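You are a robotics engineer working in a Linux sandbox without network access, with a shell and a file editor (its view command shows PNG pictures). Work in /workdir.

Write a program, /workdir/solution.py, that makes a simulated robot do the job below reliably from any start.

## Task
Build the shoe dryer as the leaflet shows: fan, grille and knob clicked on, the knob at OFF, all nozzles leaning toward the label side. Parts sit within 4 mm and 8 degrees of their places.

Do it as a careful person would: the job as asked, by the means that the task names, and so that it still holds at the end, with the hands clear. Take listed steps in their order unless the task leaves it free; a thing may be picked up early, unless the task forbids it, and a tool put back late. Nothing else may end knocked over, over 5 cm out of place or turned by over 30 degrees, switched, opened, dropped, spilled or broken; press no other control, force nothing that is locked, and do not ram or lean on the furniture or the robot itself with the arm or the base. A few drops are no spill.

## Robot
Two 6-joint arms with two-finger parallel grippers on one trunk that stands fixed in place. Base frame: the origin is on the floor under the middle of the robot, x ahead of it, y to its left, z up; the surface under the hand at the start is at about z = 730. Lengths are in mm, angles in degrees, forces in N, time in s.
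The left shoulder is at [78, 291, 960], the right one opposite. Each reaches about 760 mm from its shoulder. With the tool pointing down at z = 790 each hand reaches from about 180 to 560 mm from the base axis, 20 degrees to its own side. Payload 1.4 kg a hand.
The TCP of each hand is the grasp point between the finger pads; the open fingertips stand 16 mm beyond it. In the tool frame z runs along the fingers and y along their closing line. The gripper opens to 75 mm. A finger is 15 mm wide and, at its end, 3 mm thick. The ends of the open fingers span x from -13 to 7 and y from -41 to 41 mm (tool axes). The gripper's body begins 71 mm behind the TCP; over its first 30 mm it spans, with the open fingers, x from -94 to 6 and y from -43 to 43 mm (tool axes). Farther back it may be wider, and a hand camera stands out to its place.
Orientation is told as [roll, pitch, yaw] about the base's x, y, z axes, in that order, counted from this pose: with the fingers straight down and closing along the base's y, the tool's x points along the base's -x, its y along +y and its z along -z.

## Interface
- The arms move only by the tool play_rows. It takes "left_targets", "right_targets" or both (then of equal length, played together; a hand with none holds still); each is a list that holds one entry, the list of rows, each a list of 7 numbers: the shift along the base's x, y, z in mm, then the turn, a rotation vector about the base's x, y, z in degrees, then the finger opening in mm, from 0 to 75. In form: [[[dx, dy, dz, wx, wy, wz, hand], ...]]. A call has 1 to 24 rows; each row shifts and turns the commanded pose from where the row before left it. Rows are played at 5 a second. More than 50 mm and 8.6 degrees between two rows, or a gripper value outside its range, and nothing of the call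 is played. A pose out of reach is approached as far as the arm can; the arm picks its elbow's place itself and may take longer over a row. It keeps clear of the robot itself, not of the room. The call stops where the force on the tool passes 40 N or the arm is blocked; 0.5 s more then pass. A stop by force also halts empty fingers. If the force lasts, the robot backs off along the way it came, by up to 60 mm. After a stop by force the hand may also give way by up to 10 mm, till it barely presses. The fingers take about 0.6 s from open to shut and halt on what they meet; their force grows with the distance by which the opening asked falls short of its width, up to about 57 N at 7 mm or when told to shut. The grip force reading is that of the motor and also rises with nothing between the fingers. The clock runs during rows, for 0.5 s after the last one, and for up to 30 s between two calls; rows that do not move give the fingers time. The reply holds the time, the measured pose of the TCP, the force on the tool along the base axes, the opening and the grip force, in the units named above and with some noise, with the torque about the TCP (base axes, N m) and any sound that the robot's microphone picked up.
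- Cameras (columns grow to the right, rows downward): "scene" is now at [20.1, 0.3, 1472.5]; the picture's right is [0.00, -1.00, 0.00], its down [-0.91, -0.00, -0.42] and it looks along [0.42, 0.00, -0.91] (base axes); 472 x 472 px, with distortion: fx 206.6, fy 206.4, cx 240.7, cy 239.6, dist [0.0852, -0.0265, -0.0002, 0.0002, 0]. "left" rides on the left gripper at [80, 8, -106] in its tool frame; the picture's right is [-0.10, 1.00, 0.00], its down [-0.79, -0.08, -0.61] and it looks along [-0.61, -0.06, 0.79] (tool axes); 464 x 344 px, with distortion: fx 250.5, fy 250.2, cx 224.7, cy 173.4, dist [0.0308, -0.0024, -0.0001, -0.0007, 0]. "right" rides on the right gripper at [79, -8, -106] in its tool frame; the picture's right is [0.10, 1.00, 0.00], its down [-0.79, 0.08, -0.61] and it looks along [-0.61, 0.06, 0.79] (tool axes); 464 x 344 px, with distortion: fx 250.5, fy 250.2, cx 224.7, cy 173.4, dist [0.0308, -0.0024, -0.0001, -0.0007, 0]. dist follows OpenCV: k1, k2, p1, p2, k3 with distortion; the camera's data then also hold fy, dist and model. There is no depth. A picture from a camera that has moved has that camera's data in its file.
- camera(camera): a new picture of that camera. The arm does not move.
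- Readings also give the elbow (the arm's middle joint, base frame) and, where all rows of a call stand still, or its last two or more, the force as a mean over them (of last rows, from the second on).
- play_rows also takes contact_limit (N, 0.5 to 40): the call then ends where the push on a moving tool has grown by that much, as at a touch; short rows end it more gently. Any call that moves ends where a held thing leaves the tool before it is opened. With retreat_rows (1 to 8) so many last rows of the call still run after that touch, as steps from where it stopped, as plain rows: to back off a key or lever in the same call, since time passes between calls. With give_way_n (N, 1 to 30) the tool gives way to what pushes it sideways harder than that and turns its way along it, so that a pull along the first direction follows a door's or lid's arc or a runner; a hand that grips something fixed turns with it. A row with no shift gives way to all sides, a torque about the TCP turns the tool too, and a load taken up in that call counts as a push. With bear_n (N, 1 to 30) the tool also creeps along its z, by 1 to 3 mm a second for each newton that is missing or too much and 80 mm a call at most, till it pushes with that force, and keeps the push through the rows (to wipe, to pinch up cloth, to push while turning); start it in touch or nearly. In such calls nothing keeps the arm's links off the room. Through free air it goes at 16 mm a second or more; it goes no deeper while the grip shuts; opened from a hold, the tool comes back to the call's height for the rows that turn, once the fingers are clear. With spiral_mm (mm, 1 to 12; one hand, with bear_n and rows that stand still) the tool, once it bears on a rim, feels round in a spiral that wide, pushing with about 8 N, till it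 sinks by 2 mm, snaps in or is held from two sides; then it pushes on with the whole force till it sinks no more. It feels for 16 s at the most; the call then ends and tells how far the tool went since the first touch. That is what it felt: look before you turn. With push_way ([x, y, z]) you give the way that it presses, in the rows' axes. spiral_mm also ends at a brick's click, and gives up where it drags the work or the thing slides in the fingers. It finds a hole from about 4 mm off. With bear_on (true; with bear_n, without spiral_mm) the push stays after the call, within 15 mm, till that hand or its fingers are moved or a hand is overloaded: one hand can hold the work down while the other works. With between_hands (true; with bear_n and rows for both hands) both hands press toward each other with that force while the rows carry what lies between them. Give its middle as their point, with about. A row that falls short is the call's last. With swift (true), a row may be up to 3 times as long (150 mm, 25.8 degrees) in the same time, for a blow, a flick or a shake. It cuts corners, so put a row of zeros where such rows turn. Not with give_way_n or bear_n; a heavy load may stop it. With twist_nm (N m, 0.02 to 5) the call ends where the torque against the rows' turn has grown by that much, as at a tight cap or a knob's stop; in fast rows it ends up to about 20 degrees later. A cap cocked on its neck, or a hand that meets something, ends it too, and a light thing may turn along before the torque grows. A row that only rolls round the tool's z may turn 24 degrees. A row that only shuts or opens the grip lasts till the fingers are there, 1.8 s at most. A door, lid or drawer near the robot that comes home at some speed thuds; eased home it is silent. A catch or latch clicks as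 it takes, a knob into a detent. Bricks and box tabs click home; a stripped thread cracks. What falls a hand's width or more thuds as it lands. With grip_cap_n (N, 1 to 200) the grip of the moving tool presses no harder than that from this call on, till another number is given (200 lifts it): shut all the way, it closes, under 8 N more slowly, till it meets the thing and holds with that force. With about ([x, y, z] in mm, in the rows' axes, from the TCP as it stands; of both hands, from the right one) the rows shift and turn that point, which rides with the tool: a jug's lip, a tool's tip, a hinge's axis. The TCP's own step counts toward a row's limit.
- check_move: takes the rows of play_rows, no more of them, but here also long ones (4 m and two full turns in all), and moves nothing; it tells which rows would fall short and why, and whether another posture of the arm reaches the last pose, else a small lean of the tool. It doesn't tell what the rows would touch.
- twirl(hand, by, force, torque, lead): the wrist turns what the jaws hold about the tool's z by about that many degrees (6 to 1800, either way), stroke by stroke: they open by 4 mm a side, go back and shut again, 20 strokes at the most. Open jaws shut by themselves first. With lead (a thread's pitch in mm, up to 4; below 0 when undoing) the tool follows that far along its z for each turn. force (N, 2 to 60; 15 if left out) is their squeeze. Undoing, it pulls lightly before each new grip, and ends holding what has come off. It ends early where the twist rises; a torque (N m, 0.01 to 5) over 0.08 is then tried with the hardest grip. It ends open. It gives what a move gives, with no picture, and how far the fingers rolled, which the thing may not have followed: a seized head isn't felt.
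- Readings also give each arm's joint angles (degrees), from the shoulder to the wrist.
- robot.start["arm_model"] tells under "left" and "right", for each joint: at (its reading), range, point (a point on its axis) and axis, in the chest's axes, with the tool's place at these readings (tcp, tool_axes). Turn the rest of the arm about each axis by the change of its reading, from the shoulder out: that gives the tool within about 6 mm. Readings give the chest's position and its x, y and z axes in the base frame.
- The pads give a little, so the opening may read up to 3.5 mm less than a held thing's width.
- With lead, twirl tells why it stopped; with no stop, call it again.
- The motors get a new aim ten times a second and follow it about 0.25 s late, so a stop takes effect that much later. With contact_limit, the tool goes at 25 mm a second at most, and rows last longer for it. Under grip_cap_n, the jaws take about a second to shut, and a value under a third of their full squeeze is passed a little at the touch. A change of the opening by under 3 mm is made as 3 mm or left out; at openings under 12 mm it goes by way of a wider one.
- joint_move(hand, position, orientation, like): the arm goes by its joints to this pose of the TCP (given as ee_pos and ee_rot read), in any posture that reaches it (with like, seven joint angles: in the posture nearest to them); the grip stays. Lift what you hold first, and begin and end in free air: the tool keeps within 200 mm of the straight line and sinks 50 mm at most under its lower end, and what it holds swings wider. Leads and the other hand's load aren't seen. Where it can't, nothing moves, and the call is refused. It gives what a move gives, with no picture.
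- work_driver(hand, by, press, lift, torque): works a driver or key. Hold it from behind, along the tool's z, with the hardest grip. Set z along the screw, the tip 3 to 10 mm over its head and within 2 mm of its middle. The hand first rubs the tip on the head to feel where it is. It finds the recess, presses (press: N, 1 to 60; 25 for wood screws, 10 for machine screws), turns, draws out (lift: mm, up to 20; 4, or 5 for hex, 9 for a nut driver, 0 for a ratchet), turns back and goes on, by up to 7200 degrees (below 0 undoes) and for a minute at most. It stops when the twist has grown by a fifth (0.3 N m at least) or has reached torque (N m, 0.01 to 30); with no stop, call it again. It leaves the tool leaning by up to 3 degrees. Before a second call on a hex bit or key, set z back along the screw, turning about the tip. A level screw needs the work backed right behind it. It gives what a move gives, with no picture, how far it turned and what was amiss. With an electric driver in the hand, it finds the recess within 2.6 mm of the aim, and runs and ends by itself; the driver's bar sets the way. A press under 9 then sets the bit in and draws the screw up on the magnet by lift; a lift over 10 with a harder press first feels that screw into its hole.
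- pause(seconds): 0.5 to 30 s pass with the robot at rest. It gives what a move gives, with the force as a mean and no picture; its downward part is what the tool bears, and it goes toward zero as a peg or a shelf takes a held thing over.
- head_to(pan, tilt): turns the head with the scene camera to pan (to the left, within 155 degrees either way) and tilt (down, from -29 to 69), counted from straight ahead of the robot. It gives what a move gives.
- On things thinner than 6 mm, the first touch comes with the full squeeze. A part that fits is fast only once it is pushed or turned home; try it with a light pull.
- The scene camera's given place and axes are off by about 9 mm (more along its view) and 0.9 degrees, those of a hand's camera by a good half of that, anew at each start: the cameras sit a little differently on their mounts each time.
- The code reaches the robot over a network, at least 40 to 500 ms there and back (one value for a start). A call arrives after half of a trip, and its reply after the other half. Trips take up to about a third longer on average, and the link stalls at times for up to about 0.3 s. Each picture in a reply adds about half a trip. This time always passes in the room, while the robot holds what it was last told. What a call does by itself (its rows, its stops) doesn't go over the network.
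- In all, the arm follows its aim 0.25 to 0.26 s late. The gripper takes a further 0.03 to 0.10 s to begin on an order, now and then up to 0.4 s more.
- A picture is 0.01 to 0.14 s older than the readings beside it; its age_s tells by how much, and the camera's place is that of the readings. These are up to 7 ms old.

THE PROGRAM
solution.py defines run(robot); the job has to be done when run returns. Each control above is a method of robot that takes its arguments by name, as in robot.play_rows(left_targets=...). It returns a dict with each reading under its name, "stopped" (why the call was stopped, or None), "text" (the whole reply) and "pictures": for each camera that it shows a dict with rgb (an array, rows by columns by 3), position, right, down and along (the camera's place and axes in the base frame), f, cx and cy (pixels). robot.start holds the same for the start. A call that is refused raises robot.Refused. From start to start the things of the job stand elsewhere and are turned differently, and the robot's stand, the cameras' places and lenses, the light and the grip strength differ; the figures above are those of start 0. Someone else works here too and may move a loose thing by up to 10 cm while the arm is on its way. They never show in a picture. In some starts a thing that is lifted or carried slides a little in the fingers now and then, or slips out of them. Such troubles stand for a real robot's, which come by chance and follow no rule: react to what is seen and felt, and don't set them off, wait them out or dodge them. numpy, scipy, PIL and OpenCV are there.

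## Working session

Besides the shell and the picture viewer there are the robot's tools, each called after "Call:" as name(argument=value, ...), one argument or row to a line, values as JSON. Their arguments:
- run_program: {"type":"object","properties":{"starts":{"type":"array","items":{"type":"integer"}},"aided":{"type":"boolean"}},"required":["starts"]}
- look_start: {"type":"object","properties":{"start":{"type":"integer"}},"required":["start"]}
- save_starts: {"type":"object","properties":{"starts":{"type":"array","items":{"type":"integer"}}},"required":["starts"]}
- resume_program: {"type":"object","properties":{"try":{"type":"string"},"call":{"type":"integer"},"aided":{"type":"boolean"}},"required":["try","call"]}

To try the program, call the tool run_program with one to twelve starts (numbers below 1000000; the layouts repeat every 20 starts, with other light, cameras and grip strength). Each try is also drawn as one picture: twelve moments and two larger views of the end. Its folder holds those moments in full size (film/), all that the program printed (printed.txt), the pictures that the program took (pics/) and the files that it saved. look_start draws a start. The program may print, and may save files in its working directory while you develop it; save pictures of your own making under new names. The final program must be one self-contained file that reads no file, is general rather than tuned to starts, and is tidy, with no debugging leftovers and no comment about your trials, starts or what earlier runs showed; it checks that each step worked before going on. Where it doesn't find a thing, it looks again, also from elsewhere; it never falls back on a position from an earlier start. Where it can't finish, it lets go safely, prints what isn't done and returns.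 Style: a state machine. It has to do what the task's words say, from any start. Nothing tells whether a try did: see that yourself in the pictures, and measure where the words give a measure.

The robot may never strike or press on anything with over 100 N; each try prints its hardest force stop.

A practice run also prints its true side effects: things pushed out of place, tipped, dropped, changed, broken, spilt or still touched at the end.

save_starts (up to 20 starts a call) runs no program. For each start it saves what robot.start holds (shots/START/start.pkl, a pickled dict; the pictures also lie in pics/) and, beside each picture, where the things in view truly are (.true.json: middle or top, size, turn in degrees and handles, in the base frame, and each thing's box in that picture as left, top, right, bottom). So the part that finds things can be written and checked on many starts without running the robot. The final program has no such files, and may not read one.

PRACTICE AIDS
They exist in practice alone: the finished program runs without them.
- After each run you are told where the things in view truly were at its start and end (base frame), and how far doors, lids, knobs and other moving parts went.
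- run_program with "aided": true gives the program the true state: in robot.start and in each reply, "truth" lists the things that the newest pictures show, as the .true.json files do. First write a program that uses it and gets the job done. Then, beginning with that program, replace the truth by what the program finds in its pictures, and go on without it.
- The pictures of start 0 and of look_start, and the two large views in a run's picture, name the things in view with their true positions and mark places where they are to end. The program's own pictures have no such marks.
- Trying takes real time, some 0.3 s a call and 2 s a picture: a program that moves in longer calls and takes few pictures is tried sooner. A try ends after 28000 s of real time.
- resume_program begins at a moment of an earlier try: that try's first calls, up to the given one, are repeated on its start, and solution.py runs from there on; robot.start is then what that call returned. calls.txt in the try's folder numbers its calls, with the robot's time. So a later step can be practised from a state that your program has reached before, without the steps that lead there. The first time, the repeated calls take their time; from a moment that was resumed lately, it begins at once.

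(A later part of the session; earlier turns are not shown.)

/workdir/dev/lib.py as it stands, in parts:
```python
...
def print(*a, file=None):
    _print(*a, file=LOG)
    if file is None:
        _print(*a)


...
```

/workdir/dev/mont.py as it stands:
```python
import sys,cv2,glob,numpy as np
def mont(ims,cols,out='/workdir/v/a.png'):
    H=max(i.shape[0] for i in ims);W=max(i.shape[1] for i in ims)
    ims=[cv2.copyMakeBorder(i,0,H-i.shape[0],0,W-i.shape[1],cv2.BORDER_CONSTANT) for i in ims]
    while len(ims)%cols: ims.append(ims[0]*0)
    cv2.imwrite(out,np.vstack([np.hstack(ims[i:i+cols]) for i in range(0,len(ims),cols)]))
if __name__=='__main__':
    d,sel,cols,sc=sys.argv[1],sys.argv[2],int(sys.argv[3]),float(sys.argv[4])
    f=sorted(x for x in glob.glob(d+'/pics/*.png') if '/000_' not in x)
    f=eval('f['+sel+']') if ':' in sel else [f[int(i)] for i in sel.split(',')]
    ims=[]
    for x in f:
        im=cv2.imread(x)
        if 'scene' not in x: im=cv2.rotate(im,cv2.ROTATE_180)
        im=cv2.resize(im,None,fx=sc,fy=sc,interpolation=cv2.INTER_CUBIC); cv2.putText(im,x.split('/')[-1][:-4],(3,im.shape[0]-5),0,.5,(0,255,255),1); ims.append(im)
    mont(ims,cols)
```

Call:
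run_program(
  starts=[6,17,19,9],
)

```text
start 6: the program ran to its end; ended at 3654 s after 2002 calls; force stops 0; side effects: none; picture: runs/039_start6/film.png
truly, at the start (base frame, mm): white dryer base middle [500.0, 74.0, 775.0], turned -92.0 degrees; blue air filter middle [475.0, 296.0, 747.0], turned 138.0 degrees; short air tube middle [551.0, 454.0, 777.0], turned 0.0 degrees; small orange nozzle middle [380.0, 344.0, 771.0], turned 3.0 degrees; short air tube middle [612.0, -292.0, 767.0], turned -31.0 degrees; small orange nozzle middle [477.0, -125.0, 771.0], turned 111.0 degrees; long air tube middle [520.0, 388.0, 805.0], turned 1.0 degrees; large orange nozzle middle [383.0, 472.0, 780.0], turned -25.0 degrees; long air tube middle [533.0, -336.0, 805.0], turned 20.0 degrees; large orange nozzle middle [371.0, -303.0, 780.0], turned 129.0 degrees; black fan rotor middle [457.0, 463.0, 754.0], turned -126.0 degrees; grey fan grille middle [343.0, 27.0, 749.0], turned -92.0 degrees; black timer knob middle [264.0, -34.0, 743.0], turned -108.0 degrees; brown work board middle [445.0, 75.0, 744.0], turned -92.0 degrees
truly, at the end (base frame, mm): white dryer base middle [503.0, 68.0, 775.0], turned -92.0 degrees; blue air filter middle [466.0, 101.0, 807.0], turned 106.0 degrees; short air tube middle [467.0, 177.0, 821.0], turned -92.0 degrees; small orange nozzle middle [389.0, -13.0, 758.0], turned 178.0 degrees; short air tube middle [459.0, -38.0, 821.0], turned 88.0 degrees; small orange nozzle middle [496.0, -259.0, 751.0], turned -54.0 degrees; long air tube middle [549.0, 122.0, 849.0], turned -91.0 degrees; large orange nozzle middle [532.0, 123.0, 940.0], turned -92.0 degrees; long air tube middle [545.0,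 12.0, 849.0], turned 88.0 degrees; large orange nozzle middle [528.0, 13.0, 940.0], turned -93.0 degrees; grey fan grille middle [466.0, 101.0, 810.0], turned -26.0 degrees; black timer knob middle [459.0, 26.0, 809.0], turned -92.0 degrees
True [-1.5 -1.  -4.1] 11.0
   seated small nozzle [ 1.4  3.3 -0.9] [-1.2 -0.4 -0.2]
   small nozzle [(8.1, [('right', [469.0, -126.0, 741.0], 20), ('right', [347.0, 5.0, 741.0], 20), ('left', [347.0, 5.0, 741.0], 30), ('left', [461.0, -35.0, 846.0], 30)])]
   small nozzle [(0.8, [('left', [348.0, 3.0, 740.0], 30), ('left', [461.0, -34.0, 846.0], 30)])]
   try (0, 0) True [-2.1  1.7 -3.8] 11.0
   seated small nozzle [ 0.6  1.7 -1.3] [-0.4 -0.2  0.9]
   large nozzle [(8.4, [('left', [349.0, 459.0, 751.0], 42), ('left', [343.0, 1.0, 741.0], 20), ('left', [343.0, 1.0, 741.0], 30), ('left', [550.0, 126.0, 901.0], 30)])]
   large nozzle [(0.9, [('left', [343.0, 1.0, 741.0], 30), ('left', [550.0, 126.0, 901.0], 30)])]
   try (0, 0) True [-3.6  2.1 -3.4] 11.0
   seated large nozzle [-0.1 -1.5 -0.3] [-0.1 -0.6  0.9]
   large nozzle [(8.3, [('right', [362.0, -311.0, 741.0], 0), ('right', [346.0, 0.0, 741.0], 0), ('left', [346.0, 0.0, 741.0], 40), ('left', [546.0, 16.0, 901.0], 40)])]
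PUT_DOWN: the large nozzle is not where it was
   large nozzle [(8.7, [('left', [349.0, 3.0, 751.0], 52), ('left', [348.0, 1.0, 741.0], 10), ('left', [348.0, 1.0, 741.0], 40), ('left', [547.0, 16.0, 901.0], 40)])]
   large nozzle [(0.9, [('left', [347.0, 17.0, 735.0], 34), ('left', [547.0, 16.0, 901.0], 40)])]
PICK: the large nozzle is not where it was
   large nozzle [(9.0, [('left', [351.0, 2.0, 751.0], 52), ('left', [348.0, 1.0, 741.0], 10), ('left', [348.0, 1.0, 741.0], 40), ('left', [547.0, 16.0, 901.0], 40)])]
   large nozzle [(3.5, [('left', [349.0, 2.0, 741.0], 40), ('left', [547.0, 16.0, 901.0], 40)])]
   try (0, 0) True [-4.6  1.7 -5.2] 11.0
   seated large nozzle [-1.  -1.4 -0.6] [-0.4 -0.3 -0.1]
INSPECT: a part has left its seat
   small nozzle [(42.9, [('left', [584.0, 286.0, 756.0], 22), ('left', [357.0, 29.0, 801.0], 44), ('right', [357.0, 29.0, 801.0], 54), ('right', [353.0, 40.0, 749.0], 4), ('right', [353.0, 40.0, 749.0], 46), ('right', [348.0, -74.0, 741.0], 20), ('left', [348.0, -74.0, 741.0], 40), ('left', [466.0, 181.0, 846.0], 40)]), (26.0, [('left', [584.0, 286.0, 756.0], 34), ('left', [346.0, 41.0, 749.0], 53), ('right', [346.0, 41.0, 749.0], 46), ('right', [348.0, -74.0, 741.0], 20), ('left', [348.0, -74.0, 741.0], 40), ('left', [466.0, 181.0, 846.0], 40)])]
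  stopped left 3612.9 stopped in row 5 (left hand): the held thing left the tool; the comman
PUT_DOWN: the hand met something
Not done: a small nozzle is not fitted.
Not done: a small nozzle is not fitted.

start 17: the program ran to its end; ended at 1952 s after 1114 calls; force stops 0; side effects: none; picture: runs/039_start17/film.png
truly, at the start (base frame, mm): white dryer base middle [535.0, 20.0, 775.0], turned -90.0 degrees; blue air filter middle [356.0, 149.0, 747.0], turned -135.0 degrees; small orange nozzle middle [374.0, 255.0, 751.0], turned -72.0 degrees; short air tube middle [706.0, -365.0, 743.0], turned -100.0 degrees; small orange nozzle middle [513.0, -211.0, 771.0], turned 111.0 degrees; long air tube middle [567.0, 394.0, 805.0], turned 178.0 degrees; large orange nozzle middle [385.0, 335.0, 780.0], turned -90.0 degrees; long air tube middle [522.0, -278.0, 805.0], turned 49.0 degrees; large orange nozzle middle [461.0, -500.0, 752.0], turned 118.0 degrees; black fan rotor middle [308.0, 39.0, 751.0], turned 120.0 degrees; grey fan grille middle [349.0, -81.0, 749.0], turned -90.0 degrees; black timer knob middle [305.0, -165.0, 743.0], turned -95.0 degrees; brown work board middle [480.0, 20.0, 744.0], turned -90.0 degrees
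truly, at the end (base frame, mm): white dryer base middle [535.0, 20.0, 775.0], turned -90.0 degrees; blue air filter middle [498.0, 53.0, 807.0], turned -44.0 degrees; short air tube middle [495.0, 129.0, 821.0], turned 91.0 degrees; small orange nozzle middle [485.0, 129.0, 876.0], turned -89.0 degrees; short air tube middle [495.0, -87.0, 821.0], turned -90.0 degrees; small orange nozzle middle [484.0, -87.0, 876.0], turned -90.0 degrees; long air tube middle [580.0, 76.0, 849.0], turned 89.0 degrees; large orange nozzle middle [563.0, 75.0, 940.0], turned -90.0 degrees; long air tube middle [579.0, -35.0, 849.0], turned 91.0 degrees; large orange nozzle middle [363.0, -123.0, 763.0], turned 60.0 degrees; grey fan grille middle [497.0, 52.0, 810.0], turned 94.0 degrees; black timer knob middle [493.0, -24.0, 809.0], turned -92.0 degrees; brown work board middle [480.0, 20.0, 744.0], turned -90.0 degrees
0
   try (1.7, 0) False [4.7 1.  9.4] 5.0
   try (-1.7, 0) True [-1.5  0.1 -4.6] 21.0
   seated knob [-0.3  0.1 -0.7] [ 0.4 -0.  -2.6]
   long tube [(2.8, [('left', [566.0, 396.0, 740.0], 30), ('left', [579.0, 75.0, 784.0], 30)])]
   try (0, 0) True [-3.7 -0.1 -2. ] 11.0
   seated long tube [-0.9 -0.1  0.2] [ 0.3  0.  -0.3]
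   long tube [(3.1, [('right', [521.0, -276.0, 740.0], 40), ('right', [579.0, -35.0, 784.0], 40)])]
   try (0, 0) False [ 1.7  0.8 14.7] 5.0
   try (1.7, 0) False [ 2.3  1.6 14.5] 5.0
   try (-1.7, 0) True [-2.7 -0.4 -2.3] 11.0
   seated long tube [ 0.1 -1.6  0. ] [-0.2 -0.2 -0.1]
   short tube [(0.8, [('left', [633.0, 404.0, 740.0], 30), ('left', [494.0, 129.0, 784.0], 30)])]
   try (0, 0) True [-1.8  2.6 -2.4] 11.0
   seated short tube [-1.7 -0.   0.1] [ 0.1  0.2 -0.2]
   short tube [(9.9, [('right', [741.0, -371.0, 744.0], 40), ('right', [359.0, -148.0, 740.0], 50), ('right', [359.0, -148.0, 740.0], 10), ('right', [494.0, -87.0, 784.0], 10)])]
   short tube [(0.3, [('right', [359.0, -149.0, 740.0], 10), ('right', [494.0, -86.0, 784.0], 10)])]
   try (0, 0) True [-0.1 -1.3 -0.3] 11.0
   seated short tube [ 0.3 -0.3  0.7] [ 0.2 -0.1 -0.3]
   small nozzle [(8.0, [('left', [405.0, 267.0, 748.0], 46), ('left', [361.0, 86.0, 740.0], 20), ('left', [361.0, 86.0, 740.0], 10), ('left', [494.0, 129.0, 845.0], 10)])]
   small nozzle [(0.3, [('left', [362.0, 87.0, 740.0], 8), ('left', [494.0, 129.0, 845.0], 10)])]
   try (0, 0) True [-1.6  0.2 -0.1] 11.0
   seated small nozzle [-0.8 -1.1  0.9] [ 2.9 -3.2  1.7]
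   small nozzle [(8.4, [('right', [503.0, -214.0, 740.0], 0), ('right', [358.0, -143.0, 740.0], 0), ('right', [358.0, -143.0, 740.0], 20), ('right', [493.0, -87.0, 845.0], 20)])]
   small nozzle [(0.8, [('right', [358.0, -143.0, 740.0], 20), ('right', [494.0, -87.0, 845.0], 20)])]
   try (0, 0) True [-1.2  0.1 -2.6] 11.0
   seated small nozzle [-1.3 -1.2 -0.1] [ 0.  -0.1 -0.4]
   large nozzle [(0.8, [('left', [401.0, 337.0, 740.0], 40), ('left', [579.0, 76.0, 900.0], 40)])]
   try (0, 0) True [-2.9 -1.2 -5.2] 11.0
   seated large nozzle [ 0.8 -0.1 -0.7] [-0.5  0.  -0. ]
   large nozzle [None, (15.2, [('right', [497.0, -480.0, 764.0], 37), ('right', [578.0, -34.0, 900.0], 93)])]
  stopped right 1952.1 stopped in row 12 (right hand): the held thing left the tool; the comm
FINISH: a move was stopped: stopped in row 12 (right hand): the held thing left the tool; the commanded pose is now the measured one
Not done: a large nozzle is not fitted.

start 19: the program ran to its end; ended at 1825 s after 1338 calls; force stops 0; side effects: none; picture: runs/039_start19/film.png
truly, at the start (base frame, mm): white dryer base middle [535.0, -130.0, 775.0], turned -90.0 degrees; blue air filter middle [316.0, -94.0, 746.0], turned -164.0 degrees; short air tube middle [609.0, 126.0, 777.0], turned 29.0 degrees; small orange nozzle middle [484.0, 157.0, 771.0], turned 166.0 degrees; small orange nozzle middle [494.0, -331.0, 771.0], turned 65.0 degrees; long air tube middle [733.0, 222.0, 751.0], turned -162.0 degrees; large orange nozzle middle [497.0, 393.0, 752.0], turned -34.0 degrees; long air tube middle [333.0, -420.0, 805.0], turned 123.0 degrees; large orange nozzle middle [539.0, -419.0, 780.0], turned 99.0 degrees; black fan rotor middle [396.0, 43.0, 754.0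], turned 42.0 degrees; grey fan grille middle [314.0, -181.0, 748.0], turned 174.0 degrees; black timer knob middle [341.0, -264.0, 748.0], turned -145.0 degrees; brown work board middle [480.0, -130.0, 744.0], turned -90.0 degrees
truly, at the end (base frame, mm): white dryer base middle [535.0, -130.0, 775.0], turned -90.0 degrees; blue air filter middle [497.0, -98.0, 807.0], turned 89.0 degrees; short air tube middle [495.0, -22.0, 821.0], turned 89.0 degrees; small orange nozzle middle [484.0, -21.0, 876.0], turned -90.0 degrees; short air tube middle [496.0, -238.0, 821.0], turned 90.0 degrees; small orange nozzle middle [487.0, -238.0, 876.0], turned -91.0 degrees; long air tube middle [580.0, -75.0, 849.0], turned 90.0 degrees; large orange nozzle middle [563.0, -76.0, 940.0], turned -90.0 degrees; long air tube middle [581.0, -185.0, 849.0], turned 90.0 degrees; large orange nozzle middle [564.0, -185.0, 940.0], turned -91.0 degrees; grey fan grille middle [497.0, -98.0, 810.0], turned -53.0 degrees; black timer knob middle [493.0, -174.0, 809.0], turned -91.0 degrees
] 5.0
   try (-1.7, 0) True [-1.7 -1.4 -4.3] 11.0
   seated long tube [ 0.7 -1.4  0.2] [ 0.3  0.1 -0.3]
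   short tube [(4.0, [('right', [678.0, -356.0, 730.0], 40), ('right', [497.0, -237.0, 784.0], 40)])]
   try (0, 0) True [-2.2  0.3 -3.1] 11.0
   seated short tube [0.1 0.2 0.4] [-0.  -0.1  0.4]
   short tube [(0.8, [('left', [611.0, 127.0, 739.0], 30), ('left', [496.0, -21.0, 784.0], 30)])]
   try (0, 0) False [ 1.3 -0.4 13.8] 5.0
   try (1.7, 0) True [-3.9  2.  -3. ] 11.0
   seated short tube [-0.5  0.  -0.1] [ 0.5  0.1 -0.3]
   small nozzle [(8.6, [('right', [488.0, -326.0, 739.0], 0), ('right', [363.0, -274.0, 740.0], 0), ('right', [363.0, -274.0, 740.0], 10), ('right', [497.0, -238.0, 845.0], 10)])]
   small nozzle [(0.6, [('right', [362.0, -274.0, 741.0], 10), ('right', [498.0, -237.0, 845.0], 10)])]
   try (0, 0) True [ 4.2  0.6 -1.7] 11.0
   seated small nozzle [ 0.   3.5 -3.6] [ 1.6 -1.3 -0.2]
CHECK: the small nozzle does not sit right
   small nozzle [(2.2, [('right', [502.0, -239.0, 842.0], 42), ('right', [497.0, -238.0, 845.0], 40)])]
   try (0, 0) True [-0.3 -0.3 -4. ] 11.0
   seated small nozzle [-0.2  2.1 -0.2] [-0.3 -0.  -0.6]
   small nozzle [(1.3, [('left', [484.0, 148.0, 740.0], 30), ('left', [496.0, -22.0, 845.0], 30)])]
   try (0, 0) True [-2.5 -0.8 -4.4] 11.0
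   seated small nozzle [-0.5  0.  -0.8] [-0.5 -0.1 -0.4]
   large nozzle [(8.8, [('right', [526.0, -421.0, 740.0], 10), ('right', [357.0, -111.0, 740.0], 10), ('right', [357.0, -111.0, 740.0], 30), ('right', [582.0, -184.0, 900.0], 30)])]
   large nozzle [(1.2, [('right', [356.0, -111.0, 740.0], 29), ('right', [582.0, -184.0, 900.0], 30)])]
   try (0, 0) True [-1.6 -0.4 -3.9] 11.0
   seated large nozzle [ 0.1 -0.3  0. ] [ 0.2  0.  -0.9]
   large nozzle [None, (43.4, [('left', [475.0, 358.0, 764.0], 51), ('left', [374.0, 62.0, 823.0], 57), ('right', [374.0, 62.0, 823.0], 65), ('right', [372.0, -3.0, 750.0], 3), ('right', [372.0, -3.0, 750.0], 53), ('right', [367.0, -31.0, 740.0], 10), ('right', [367.0, -31.0, 740.0], 40), ('right', [582.0, -74.0, 900.0], 40)])]
PUT_DOWN: the large nozzle is not where it was
   large nozzle [(8.1, [('right', [377.0, 110.0, 750.0], 52), ('right', [367.0, -31.0, 740.0], 10), ('right', [367.0, -31.0, 740.0], 40), ('right', [582.0, -74.0, 900.0], 40)])]
   large nozzle [(0.8, [('right', [367.0, -30.0, 740.0], 39), ('right', [582.0, -74.0, 900.0], 40)])]
   try (0, 0) True [-0.7 -0.3 -4.5] 11.0
   seated large nozzle [-0.4 -0.5 -0.5] [-0.2 -0.   0.1]

start 9: the program ran to its end; ended at 1633 s after 1189 calls; force stops 0; side effects: none; picture: runs/039_start9/film.png
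truly, at the start (base frame, mm): white dryer base middle [535.0, 20.0, 775.0], turned -90.0 degrees; blue air filter middle [393.0, -132.0, 747.0], turned -28.0 degrees; short air tube middle [550.0, 335.0, 777.0], turned 111.0 degrees; small orange nozzle middle [532.0, 252.0, 771.0], turned 141.0 degrees; short air tube middle [702.0, -270.0, 743.0], turned -82.0 degrees; small orange nozzle middle [481.0, -173.0, 771.0], turned -76.0 degrees; long air tube middle [661.0, 352.0, 795.0], turned -129.0 degrees; large orange nozzle middle [425.0, 325.0, 784.0], turned -180.0 degrees; long air tube middle [371.0, -378.0, 805.0], turned 98.0 degrees; large orange nozzle middle [510.0, -262.0, 780.0], turned -19.0 degrees; black fan rotor middle [346.0, 383.0, 754.0], turned 44.0 degrees; grey fan grille middle [380.0, -32.0, 749.0], turned -90.0 degrees; black timer knob middle [323.0, -140.0, 748.0], turned 35.0 degrees; brown work board middle [480.0, 20.0, 744.0], turned -90.0 degrees
truly, at the end (base frame, mm): white dryer base middle [536.0, 21.0, 775.0], turned -90.0 degrees; blue air filter middle [498.0, 52.0, 807.0], turned -34.0 degrees; short air tube middle [497.0, 129.0, 821.0], turned 91.0 degrees; small orange nozzle middle [487.0, 129.0, 876.0], turned -91.0 degrees; short air tube middle [497.0, -87.0, 821.0], turned 90.0 degrees; small orange nozzle middle [487.0, -88.0, 876.0], turned -90.0 degrees; long air tube middle [582.0, 75.0, 849.0], turned -90.0 degrees; large orange nozzle middle [565.0, 76.0, 940.0], turned -90.0 degrees; long air tube middle [582.0, -34.0, 849.0], turned 92.0 degrees; large orange nozzle middle [565.0, -35.0, 940.0], turned -89.0 degrees; grey fan grille middle [498.0, 52.0, 810.0], turned -142.0 degrees; black timer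 knob middle [494.0, -24.0, 809.0], turned -90.0 degrees
try (0, 0) True [-3.2  1.3 -3.9] 11.0
   seated long tube [-0.7  0.3 -0.2] [-0.6 -0.2 -0.1]
   long tube [(3.1, [('left', [666.0, 354.0, 731.0], 50), ('left', [586.0, 78.0, 785.0], 50)])]
   try (0, 0) True [-1.3  0.3 -4. ] 11.0
   seated long tube [ 0.8  1.6 -0. ] [0.5 0.  0.1]
   short tube [(0.4, [('left', [556.0, 337.0, 740.0], 20), ('left', [501.0, 131.0, 785.0], 20)])]
   try (0, 0) True [-1.  -0.  -0.7] 11.0
   seated short tube [0.5 0.1 1.1] [0.6 0.2 0.1]
   short tube [None, (14.7, [('right', [745.0, -265.0, 744.0], 36), ('right', [366.0, -148.0, 741.0], 58), ('right', [366.0, -148.0, 741.0], 10), ('right', [501.0, -85.0, 785.0], 10)])]
PICK: the short tube is not where it was
   short tube [None, (11.3, [('right', [802.0, -197.0, 746.0], 47), ('right', [366.0, -68.0, 741.0], 43), ('right', [366.0, -68.0, 741.0], 10), ('right', [500.0, -85.0, 785.0], 10)])]
   short tube [(0.3, [('right', [367.0, -148.0, 741.0], 10), ('right', [501.0, -85.0, 785.0], 10)])]
   try (0, 0) True [-1.1 -0.3 -1.9] 11.0
   seated short tube [0.3 0.9 0.1] [-0.1 -0.3  0.1]
   small nozzle [(0.3, [('right', [496.0, -169.0, 741.0], 10), ('right', [501.0, -86.0, 846.0], 10)])]
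   try (0, 0) True [-0.6 -0.8 -1.1] 11.0
   seated small nozzle [0.5 0.6 1.1] [0.3 0.2 0.2]
   small nozzle [(8.3, [('left', [531.0, 245.0, 741.0], 0), ('left', [369.0, 177.0, 741.0], 0), ('left', [369.0, 177.0, 741.0], 10), ('left', [501.0, 131.0, 846.0], 10)])]
PUT_DOWN: the small nozzle is not where it was
   small nozzle [(9.3, [('left', [369.0, 171.0, 748.0], 26), ('left', [365.0, 167.0, 741.0], 40), ('left', [365.0, 167.0, 741.0], 10), ('left', [502.0, 131.0, 846.0], 10)])]
   small nozzle [(0.5, [('left', [367.0, 165.0, 741.0], 11), ('left', [502.0, 131.0, 846.0], 10)])]
   try (0, 0) True [-0.2  1.3 -1.5] 11.0
   seated small nozzle [-0.1 -0.2 -1.7] [ 5.7 -3.   1.3]
CHECK: the small nozzle does not sit right
   small nozzle [(2.6, [('right', [504.0, 129.0, 845.0], 56), ('right', [501.0, 130.0, 846.0], 50)])]
   try (0, 0) True [-2.7  1.1 -6.5] 11.0
   seated small nozzle [-0.6  2.4 -0.6] [-0.9  0.  -1.1]
   large nozzle [(1.7, [('right', [521.0, -245.0, 741.0], 40), ('right', [586.0, -32.0, 901.0], 40)])]
   try (0, 0) True [-3.  -0.6 -5.1] 11.0
   seated large nozzle [-0.6  0.7  0. ] [-0.3  0.2  0.5]
   large nozzle [(1.5, [('left', [430.0, 317.0, 743.0], 31), ('left', [586.0, 78.0, 901.0], 40)])]
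   try (0, 0) True [-1.4  0.4 -3.7] 11.0
   seated large nozzle [-0.2  1.9 -0.6] [-0.5 -0.1 -0.4]
```

```bash
cd /workdir && cat runs/039_start6/printed.txt | sed 's/\.0,/,/g; s/\.0\]/]/g' | cut -c1-230 | head -70; grep -n -E "^[0-9]+ [A-Z_]+ " runs/039_start6/log.txt | awk '{printf "%s:%s:%d ", $1,$2,$3}' | sed 's/[0-9]*:\([0-9]*:[A-Z]\)/\1/g' | fold -w 200
```

```text
   fan [(1.2, [('left', [454, 466, 741], 25), ('left', [463, 110, 770], 25)])]
  gone large nozzle left 0.94 0.0
PICK: something has been moved
   fan [(1.5, [('left', [455, 466, 740], 20), ('left', [463, 110, 770], 20)])]
   try (0, 0) True [-3.9  0.5 -7.1] 21.0
   seated fan [-1.   1.6 -2.3] [ 0.2 -0.2  0. ]
   filter [(0.9, [('left', [473, 300, 741], 0), ('left', [463, 110, 801], 0)])]
   try (0, 0) True [ 0.8 -1.4  1.4] 5.0
   seated filter [-0.6 -0.5  3.6] [ 1.1 -0.3 -0. ]
   grille [(1.3, [('left', [344, 28, 741], 0), ('left', [463, 110, 801], 0)])]
   try (0, 1.8) True [ 2.2 -1.8 -6.3] 21.0
   seated grille [ 0.1  0.2 -0.8] [ 0.8 -0.2  0. ]
   knob [(34.9, [('right', [274, -36, 744], 10), ('right', [346, 18, 754], 10), ('right', [346, 18, 754], 50), ('right', [321, -149, 749], 3)]), (31.2, [('left', [274, -36, 744], 4), ('left', [519, 288, 754], 4), ('left', [519, 28
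   knob [(11.7, [('right', [349, -75, 753], 38), ('right', [345, 11, 741], 50), ('left', [345, 11, 741], 0), ('left', [458, 34, 801], 0)])]
PICK: the knob is not where it was
   knob [(15, [('right', [350, -76, 754], 40), ('right', [345, 10, 741], 50), ('left', [345, 10, 741], 0), ('left', [458, 34, 801], 0)])]
PICK: the knob is not where it was
   knob [(17.9, [('left', [350, -75, 754], 50), ('left', [331, 251, 750], 3)]), (13, [('left', [350, -75, 754], 52), ('left', [347, 90, 741], 38), ('left', [347, 90, 741], 0), ('left', [458, 34, 801], 0)])]
   knob [(1, [('left', [348, 92, 741], 1), ('left', [458, 34, 801], 0)])]
   try (0, 0) False [ 2.  -1.1  8.8] 5.0
   try (1.7, 0) False [2.5 0.3 8.5] 5.0
   try (-1.7, 0) False [ 0.6 -0.5  8.9] 5.0
   try (0, 1.6) True [ 0.2  0.  -7. ] 21.0
   seated knob [-0.   0.3 -0.9] [0.5 0.4 0. ]
   long tube [(1.1, [('left', [518, 392, 741], 20), ('left', [547, 131, 785], 20)])]
   try (0, 0) True [-3.6  1.7 -2.5] 11.0
   seated long tube [ 0.  -1.9  0.7] [ 0.1  0.  -0.4]
   long tube [(2.4, [('right', [537, -332, 741], 50), ('right', [545, 21, 785], 50)])]
   try (0, 0) False [-0.3  0.1 11.6] 5.0
   try (1.7, 0) False [-0.4 -0.7 11.6] 5.0
   try (-1.7, 0) False [-2.1  1.  16.2] 5.0
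INSERT: the hand met something
   try (0, 0) False [-0.8  0.3 11.3] 5.0
   try (1.7, 0) False [-0.8 -1.8 11.2] 5.0
   try (-1.7, 0) False [-2.   1.3 13.6] 5.0
   try (0, 1.6) False [-1.  -1.1 13.7] 5.0
   try (0, -1.6) False [-1.6 -0.6 12.4] 5.0
INSERT: the long tube does not go in
INSERT: the hand met something
   short tube [(0.4, [('left', [548, 458, 741], 10), ('left', [467, 181, 785], 10)])]
   try (0, 0) True [-1.   2.3 -0.3] 18.0
   seated short tube [-0.9  0.1  3.3] [-0.4  0.5  0.4]
   short tube [(0.4, [('right', [616, -288, 731], 20), ('right', [461, -34, 785], 20)])]
   try (0, 0) True [-1.8 -0.3 -2.3] 11.0
   seated short tube [-0.2  0.8 -1. ] [-0.1  0.   0.5]
   long tube [(1.6, [('left', [347, 93, 741], 30), ('left', [547, 15, 785], 30)])]
   try (0, 0) True [-3.5  1.8 -4.1] 11.0
   seated long tube [-0.6 -0.1 -0.4] [-0.2  0.1 -0.6]
   small nozzle [(0.6, [('left', [378, 356, 741], 10), ('left', [466, 180, 846], 10)])]
   try (0, 0) True [ 2.9 -0.1 -3.1] 11.0
   seated small nozzle [ 0.2  2.1 -5.2] [ 1.7 -4.4  0.1]
CHECK: the small nozzle does not sit right
   small nozzle [(2.9, [('left', [469, 178, 841], 52), ('left', [466, 181, 846], 50)])]
   try (0, 0) True [-1.5 -1.  -4.1] 11.0
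   seated small nozzle [ 1.4  3.3 -0.9] [-1.2 -0.4 -0.2]
   small nozzle [(8.1, [('right', [469, -126, 741], 20), ('right', [347, 5, 741], 20), ('left', [347, 5, 741], 30), ('left', [461, -35, 846], 30)])]
   small nozzle [(0.8, [('left', [348, 3, 740], 30), ('left', [461, -34, 846], 30)])]
   try (0, 0) True [-2.1  1.7 -3.8] 11.0
   seated small nozzle [ 0.6  1.7 -1.3] [-0.4 -0.2  0.9]
   large nozzle [(8.4, [('left', [349, 459, 751], 42), ('left', [343, 1, 741], 20), ('left', [343, 1, 741], 30), ('left', [550, 126, 901], 30)])]
   large nozzle [(0.9, [('left', [343, 1, 741], 30), ('left', [550, 126, 901], 30)])]
   try (0, 0) True [-3.6  2.1 -3.4] 11.0
   seated large nozzle [-0.1 -1.5 -0.3] [-0.1 -0.6  0.9]
   large nozzle [(8.3, [('right', [362, -311, 741], 0), ('right', [346, 0, 741], 0), ('left', [346, 0, 741], 40), ('left', [546, 16, 901], 40)])]
PUT_DOWN: the large nozzle is not where it was
   large nozzle [(8.7, [('left', [349, 3, 751], 52), ('left', [348, 1, 741], 10), ('left', [348, 1, 741], 40), ('left', [547, 16, 901], 40)])]
   large nozzle [(0.9, [('left', [347, 17, 735], 34), ('left', [547, 16, 901], 40)])]
PICK: the large nozzle is not where it was
   large nozzle [(9, [('left', [351, 2, 751], 52), ('left', [348, 1, 741], 10), ('left', [348, 1, 741], 40), ('left', [547, 16, 901], 40)])]
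   large nozzle [(3.5, [('left', [349, 2, 741], 40), ('left', [547, 16, 901], 40)])]
0:CALIBRATE:0 66:FIND:134 137:CHOOSE:301 138:PICK:301 142:RECOVER:339 142:FIND:339 159:CHOOSE:373 160:PICK:373 180:CARRY:407 180:INSERT:407 236:CHECK:495 237:CHOOSE:495 240:PICK:501 258:CARRY:530 258:
INSERT:530 290:CHECK:577 291:CHOOSE:577 294:PICK:583 314:CARRY:614 314:INSERT:614 381:CHECK:718 382:CHOOSE:718 385:PICK:724 404:CARRY:782 404:PUT_DOWN:782 430:CHOOSE:829 433:PICK:836 452:RECOVER:882 4
52:FIND:882 471:CHOOSE:929 472:PICK:929 489:RECOVER:971 489:FIND:971 515:CHOOSE:1035 516:PICK:1035 535:CARRY:1098 535:PUT_DOWN:1098 560:CHOOSE:1145 563:PICK:1152 581:CARRY:1180 581:INSERT:1180 691:CHE
CK:1367 692:CHOOSE:1367 695:PICK:1373 713:CARRY:1403 713:INSERT:1403 741:CHECK:1449 742:CHOOSE:1449 745:PICK:1455 763:CARRY:1482 763:INSERT:1482 842:RECOVER:1625 843:CARRY:1625 843:INSERT:1625 1017:RE
COVER:1918 1018:CARRY:1918 1018:INSERT:1918 1030:RECOVER:1934 1031:CARRY:1934 1031:PUT_DOWN:1934 1050:CHOOSE:1964 1053:PICK:1972 1075:CARRY:2004 1075:INSERT:2004 1132:CHECK:2097 1133:CHOOSE:2097 1136:
PICK:2104 1158:CARRY:2136 1158:INSERT:2136 1207:CHECK:2211 1208:CHOOSE:2211 1211:PICK:2218 1228:CARRY:2244 1228:INSERT:2244 1256:CHECK:2291 1257:CHOOSE:2291 1260:PICK:2297 1282:CARRY:2328 1282:INSERT:
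2328 1319:CHECK:2385 1320:RECOVER:2385 1320:CHOOSE:2385 1323:PICK:2391 1344:CARRY:2422 1344:INSERT:2422 1377:CHECK:2475 1378:CHOOSE:2475 1381:PICK:2491 1404:CARRY:2526 1404:PUT_DOWN:2526 1433:CHOOSE:2
571 1436:PICK:2579 1458:CARRY:2612 1458:INSERT:2612 1499:CHECK:2676 1500:CHOOSE:2676 1503:PICK:2683 1522:CARRY:2713 1522:PUT_DOWN:2713 1551:CHOOSE:2764 1554:PICK:2772 1574:CARRY:2804 1574:INSERT:2804 
1605:CHECK:2856 1606:CHOOSE:2856 1609:PICK:2863 1627:CARRY:2890 1627:PUT_DOWN:2890 1654:RECOVER:2932 1654:FIND:2932 1685:CHOOSE:3008 1686:PICK:3008 1703:CARRY:3044 1703:PUT_DOWN:3044 1735:CHOOSE:3095 
1738:PICK:3104 1742:RECOVER:3118 1742:FIND:3118 1783:CHOOSE:3210 1784:PICK:3210 1803:CARRY:3247 1803:PUT_DOWN:3247 1831:CHOOSE:3292 1834:PICK:3301 1857:CARRY:3339 1857:INSERT:3339 1894:CHECK:3399 1895
:CHOOSE:3399 1898:INSPECT:3406 1910:RECOVER:3430 1910:FIND:3430 1949:CHOOSE:3513 1950:PICK:3513 1972:CARRY:3583 1972:PUT_DOWN:3583 1976:FINISH:3612 
```

View /workdir/runs/039_start6/film.png

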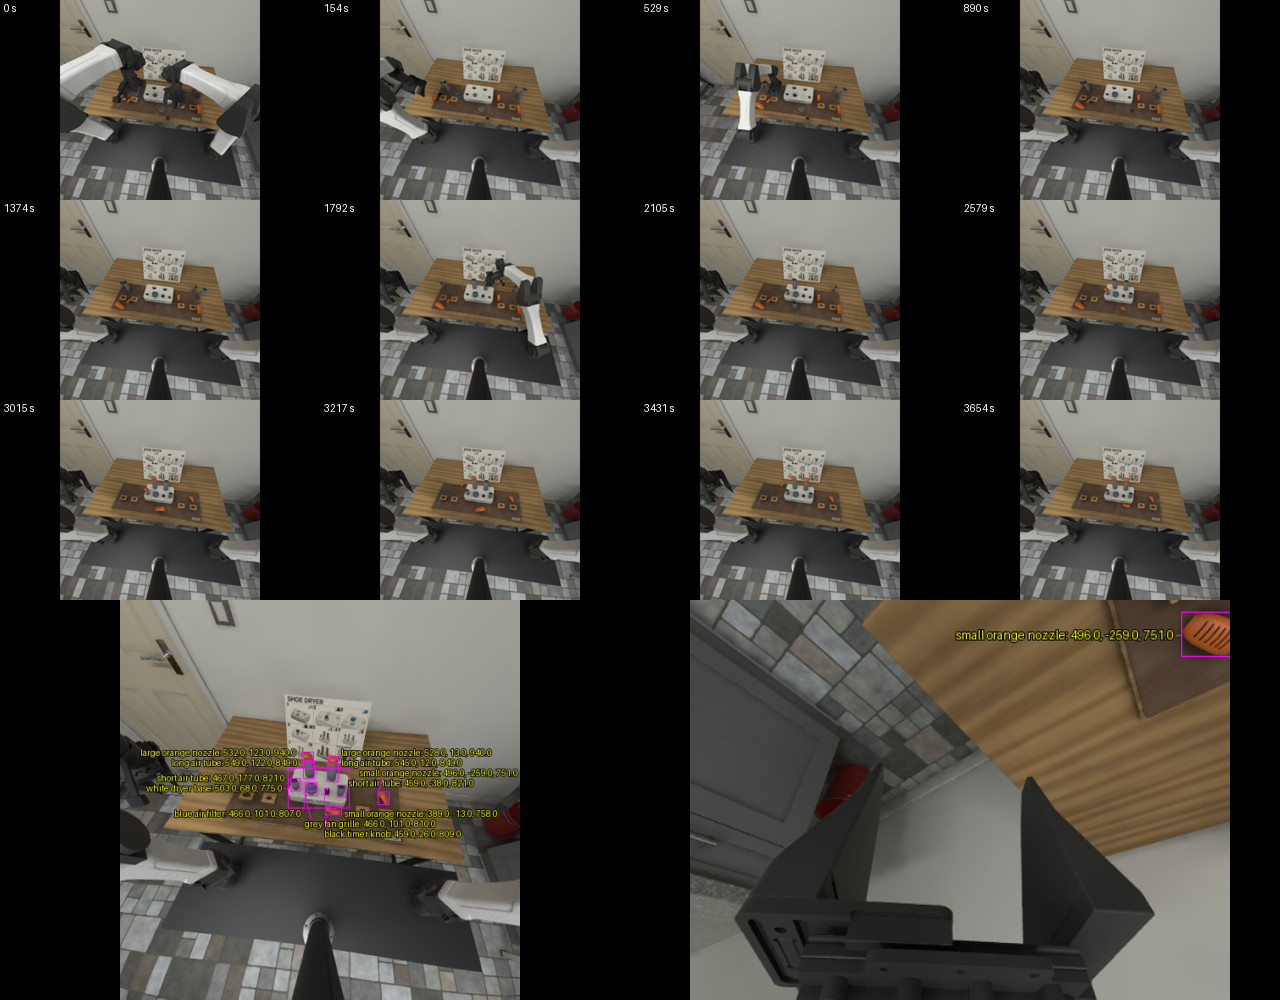

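```bash
cd /workdir/dev && cat > scenes.py <<'E'
import sys,glob,cv2,numpy as np
from mont import mont
run,a,b=sys.argv[1],int(sys.argv[2]),int(sys.argv[3]);cam=sys.argv[4] if len(sys.argv)>4 else 'scene'
fs=sorted(glob.glob(f'/workdir/runs/{run}/pics/*_{cam}.png'),key=lambda f:int(f.split('/')[-1].split('_')[0]));ims=[]
print([f.split('/')[-1].split('_')[0] for f in fs][-60:])
for f in fs:
    n=int(f.split('/')[-1].split('_')[0])
    if a<=n<=b:
        im=cv2.imread(f)
        im=cv2.resize(im[160:310,110:360],None,fx=1.6,fy=1.6,interpolation=cv2.INTER_CUBIC) if cam=='scene' else cv2.resize(cv2.rotate(im,cv2.ROTATE_180),None,fx=.8,fy=.8)
        im=(255*(im/255.)**.75).astype(np.uint8);cv2.putText(im,str(n),(2,14),0,.5,(0,255,255));ims.append(im)
mont(ims[:16],4 if len(ims)>6 else 3)
E
python3 scenes.py 039_start6 0 0 2>&1 | head -2; sed -n '1376,1381p;1498,1503p' ../runs/039_start6/calls.txt | cut -c1-150
```

```text
['000', '006', '087', '170', '171', '178', '193', '194', '279', '335', '430', '480', '503', '519', '520', '540', '564', '565', '613', '748', '799', '1112', '1196', '1272', '1321', '1384', '1442', '1497', '1564', '1615', '1670', '1718', '1746', '1747', '1799', '1806', '1844', '1845', '1895', '1959', '1972', '2010', '2011']
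1376 2473.8 s play_rows
1377 2475.2 s play_rows
1378 2475.6 s camera
1379 2490.2 s play_rows
1380 2491.7 s play_rows
1381 2492.2 s camera
1498 2675.5 s play_rows
1499 2676.8 s play_rows
1500 2677.2 s camera
1501 2681.9 s play_rows
1502 2683.7 s play_rows
1503 2684.1 s camera
```

```bash
cd /workdir/dev && python3 scenes.py 039_start6 1384 1900 >/dev/null
```

```text
(no output)
```

View /workdir/v/a.png

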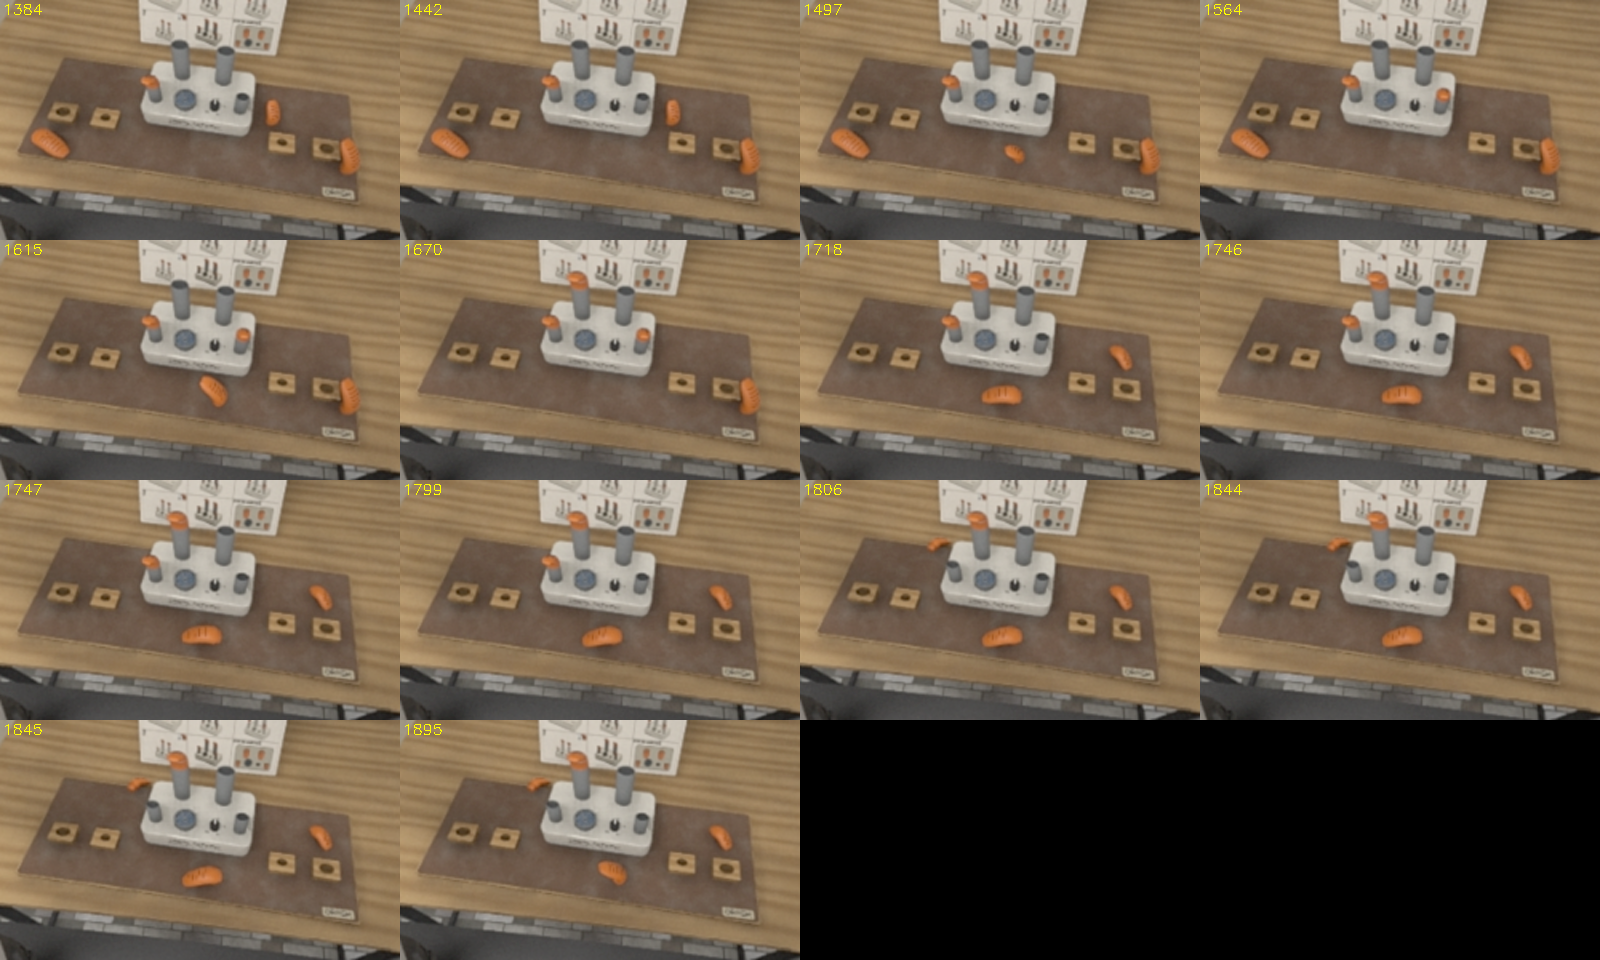

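```bash
cd /workdir/dev && ls ../runs/039_start6/pics | grep png | awk -F_ '$1>=1670 && $1<=1720 || $1>=1799 && $1<=1807' | tr '\n' ' '; sed -n '1735,1746p' ../runs/039_start6/calls.txt; awk '/^1735 CHOOSE/,/^1783 /' ../runs/039_start6/log.txt | head -12; awk '/^1627 CARRY/,/^1685 /' ../runs/039_start6/log.txt | head -50 | cut -c1-170;  sed -n '1627,1632p' ../runs/039_start6/calls.txt
```

```text
1670_scene.png 1674_right.png 1682_right.png 1688_right.png 1691_right.png 1715_right.png 1718_scene.png 1799_scene.png 1803_left.png 1806_scene.png 1735 3096.0 s camera
1736 3103.0 s play_rows
1737 3104.5 s play_rows
1738 3104.9 s camera
1739 3106.7 s play_rows
1740 3116.7 s play_rows
1741 3118.4 s play_rows
1742 3118.9 s camera
1743 3123.5 s play_rows
1744 3125.2 s play_rows
1745 3125.6 s camera
1746 3129.5 s play_rows
1735 CHOOSE 3095.5
   large nozzle [(0.9, [('left', [347.0, 17.0, 735.0], 34), ('left', [547.0, 16.0, 901.0], 40)])]
1738 PICK 3104.5
    refit large nozzle False 125 0.13 [-0.1 -0.   0.2  0.3 -0.2 -0. ] 0.03
    shot 155 large nozzle
PICK: the large nozzle is not where it was
1742 RECOVER 3118.4
1742 FIND 3118.4
  targets [[346, 29, 776], [600, 270, 752], [525, -250, 752]]
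    large nozzle [0.87] [340.  44. 755.]
1783 CHOOSE 3210.0
1627 CARRY 2890.2
   carry [(8.2, [('right', [546.0, 16.0, 901.0], 6), ('right', [345.0, 0.0, 741.0], 6), ('left', [345.0, 0.0, 741.0], 40), ('left', [546.0, 16.0, 901.0], 40)])]
1627 PUT_DOWN 2890.2
    hold 57 0.75 [0.63, 0.6, 0.59] [-0.3  0.   0.2 -0.2 -0.8  0.4] -0.03
      creep 14.9 [1.5 0.2 0. ] [-0.8 -0.5  0.3] 0.0 [ 0.1 -1.4 -0.9]
      creep 8.6 [0.8 0.1 0. ] [ 0.2 -0.1  0. ] 1.7 [-0.6 -1.7  1.5]
      creep 4.2 [-1.  -1.3  0. ] [-0.1 -0.  -0. ] 0.0 [ 0.6 -0.3  0.1]
      creep 0.7 [-1.1 -1.4  0. ] [-0.3  0.2  0.1] -1.4 [ 0.9  1.2 -0.8]
      order 6.0 [0 0 0] [-0.8 -0.4  6.8] [-0.1 -1.3 -0.2] 
      order 5.2 [0 0 0] [-1.  -0.2  5.9] [-1.7 -2.6 -0.2] 
      order 5.2 [0 0 0] [ 0.2 -0.4  5.5] [-1.4 -2.1 -0.5] 
      order 2.2 [0 0 0] [-0.  -0.5  3.2] [-3.2 -4.1  4.7] 
      order -0.8 [0 0 0] [ 0.1 -0.5  3.3] [-0.6 -0.3  1.5] 
      order -3.8 [0 0 0] [ 0.2 -0.5  3.1] [-1.6 -0.6  2.9] 
      order 3.1 [ 0.  0. -3.] [-0.2 -0.5  3. ] [0.6 1.5 2.9] 
      loosened 43.4 5.3 [-0.3 -0.5  3.1]
      order 0.0 [-0. -0. -3.] [-0.4 -0.8  2.5] [0.7 1.4 3.1] 
      order 2.5 [ 0.  0. -1.] [-0.4  0.   2.8] [-2.  -3.1  1.4] 
      creep 38.6 [-0.5  0.8 -0.1] [ 0.1 -0.1  0. ] 4.0 [-0.6 -1.5 -1. ]
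      creep 36.6 [0.9 1.2 0. ] [ 0.6 -0.4 -0.1] 6.3 [-0.5 -0.9 -0.8]
      creep 32.9 [0.8 0.9 0. ] [ 0.9 -0.5 -0.1] 0.0 [ 1.3  1.3 -0.2]
      creep 24.8 [-1.1 -1.2 -0. ] [-0.1  0.2 -0.1] 0.0 [ 0.   1.7 -0.3]
      creep 20.1 [-0.2 -1.   0.1] [-0.2  0.2 -0.1] 0.0 [-0.7  1.1 -0.7]
      creep 14.2 [ 0.4  1.2 -0. ] [-0.1  0.1 -0.1] 0.0 [ 1.1  0.6 -0.1]
      creep 9.0 [1.5 1.5 0.1] [ 0.1 -0.  -0.1] 0.0 [ 0.2 -0.5 -0.8]
      creep 2.5 [ 0.1  0.2 -0. ] [ 0.1 -0.  -0.1] 0.7 [ 0.1 -0.6 -1.5]
    refit large nozzle False 101 0.23 [ 8.5 -5.6 -3.9  6.4 -2.7  5.6] -0.08
    shot 151 large nozzle
PUT_DOWN: the large nozzle is not where it was
1654 RECOVER 2932.6
1654 FIND 2932.6
  targets [[345, 17, 781], [525, -250, 752], [340, 80, 752]]
    large nozzle [0.91] [344.  45. 755.]
1685 CHOOSE 3008.8
1627 2890.6 s camera
1628 2896.1 s play_rows
1629 2897.9 s play_rows
1630 2898.3 s camera
1631 2900.1 s play_rows
1632 2901.4 s play_rows
```

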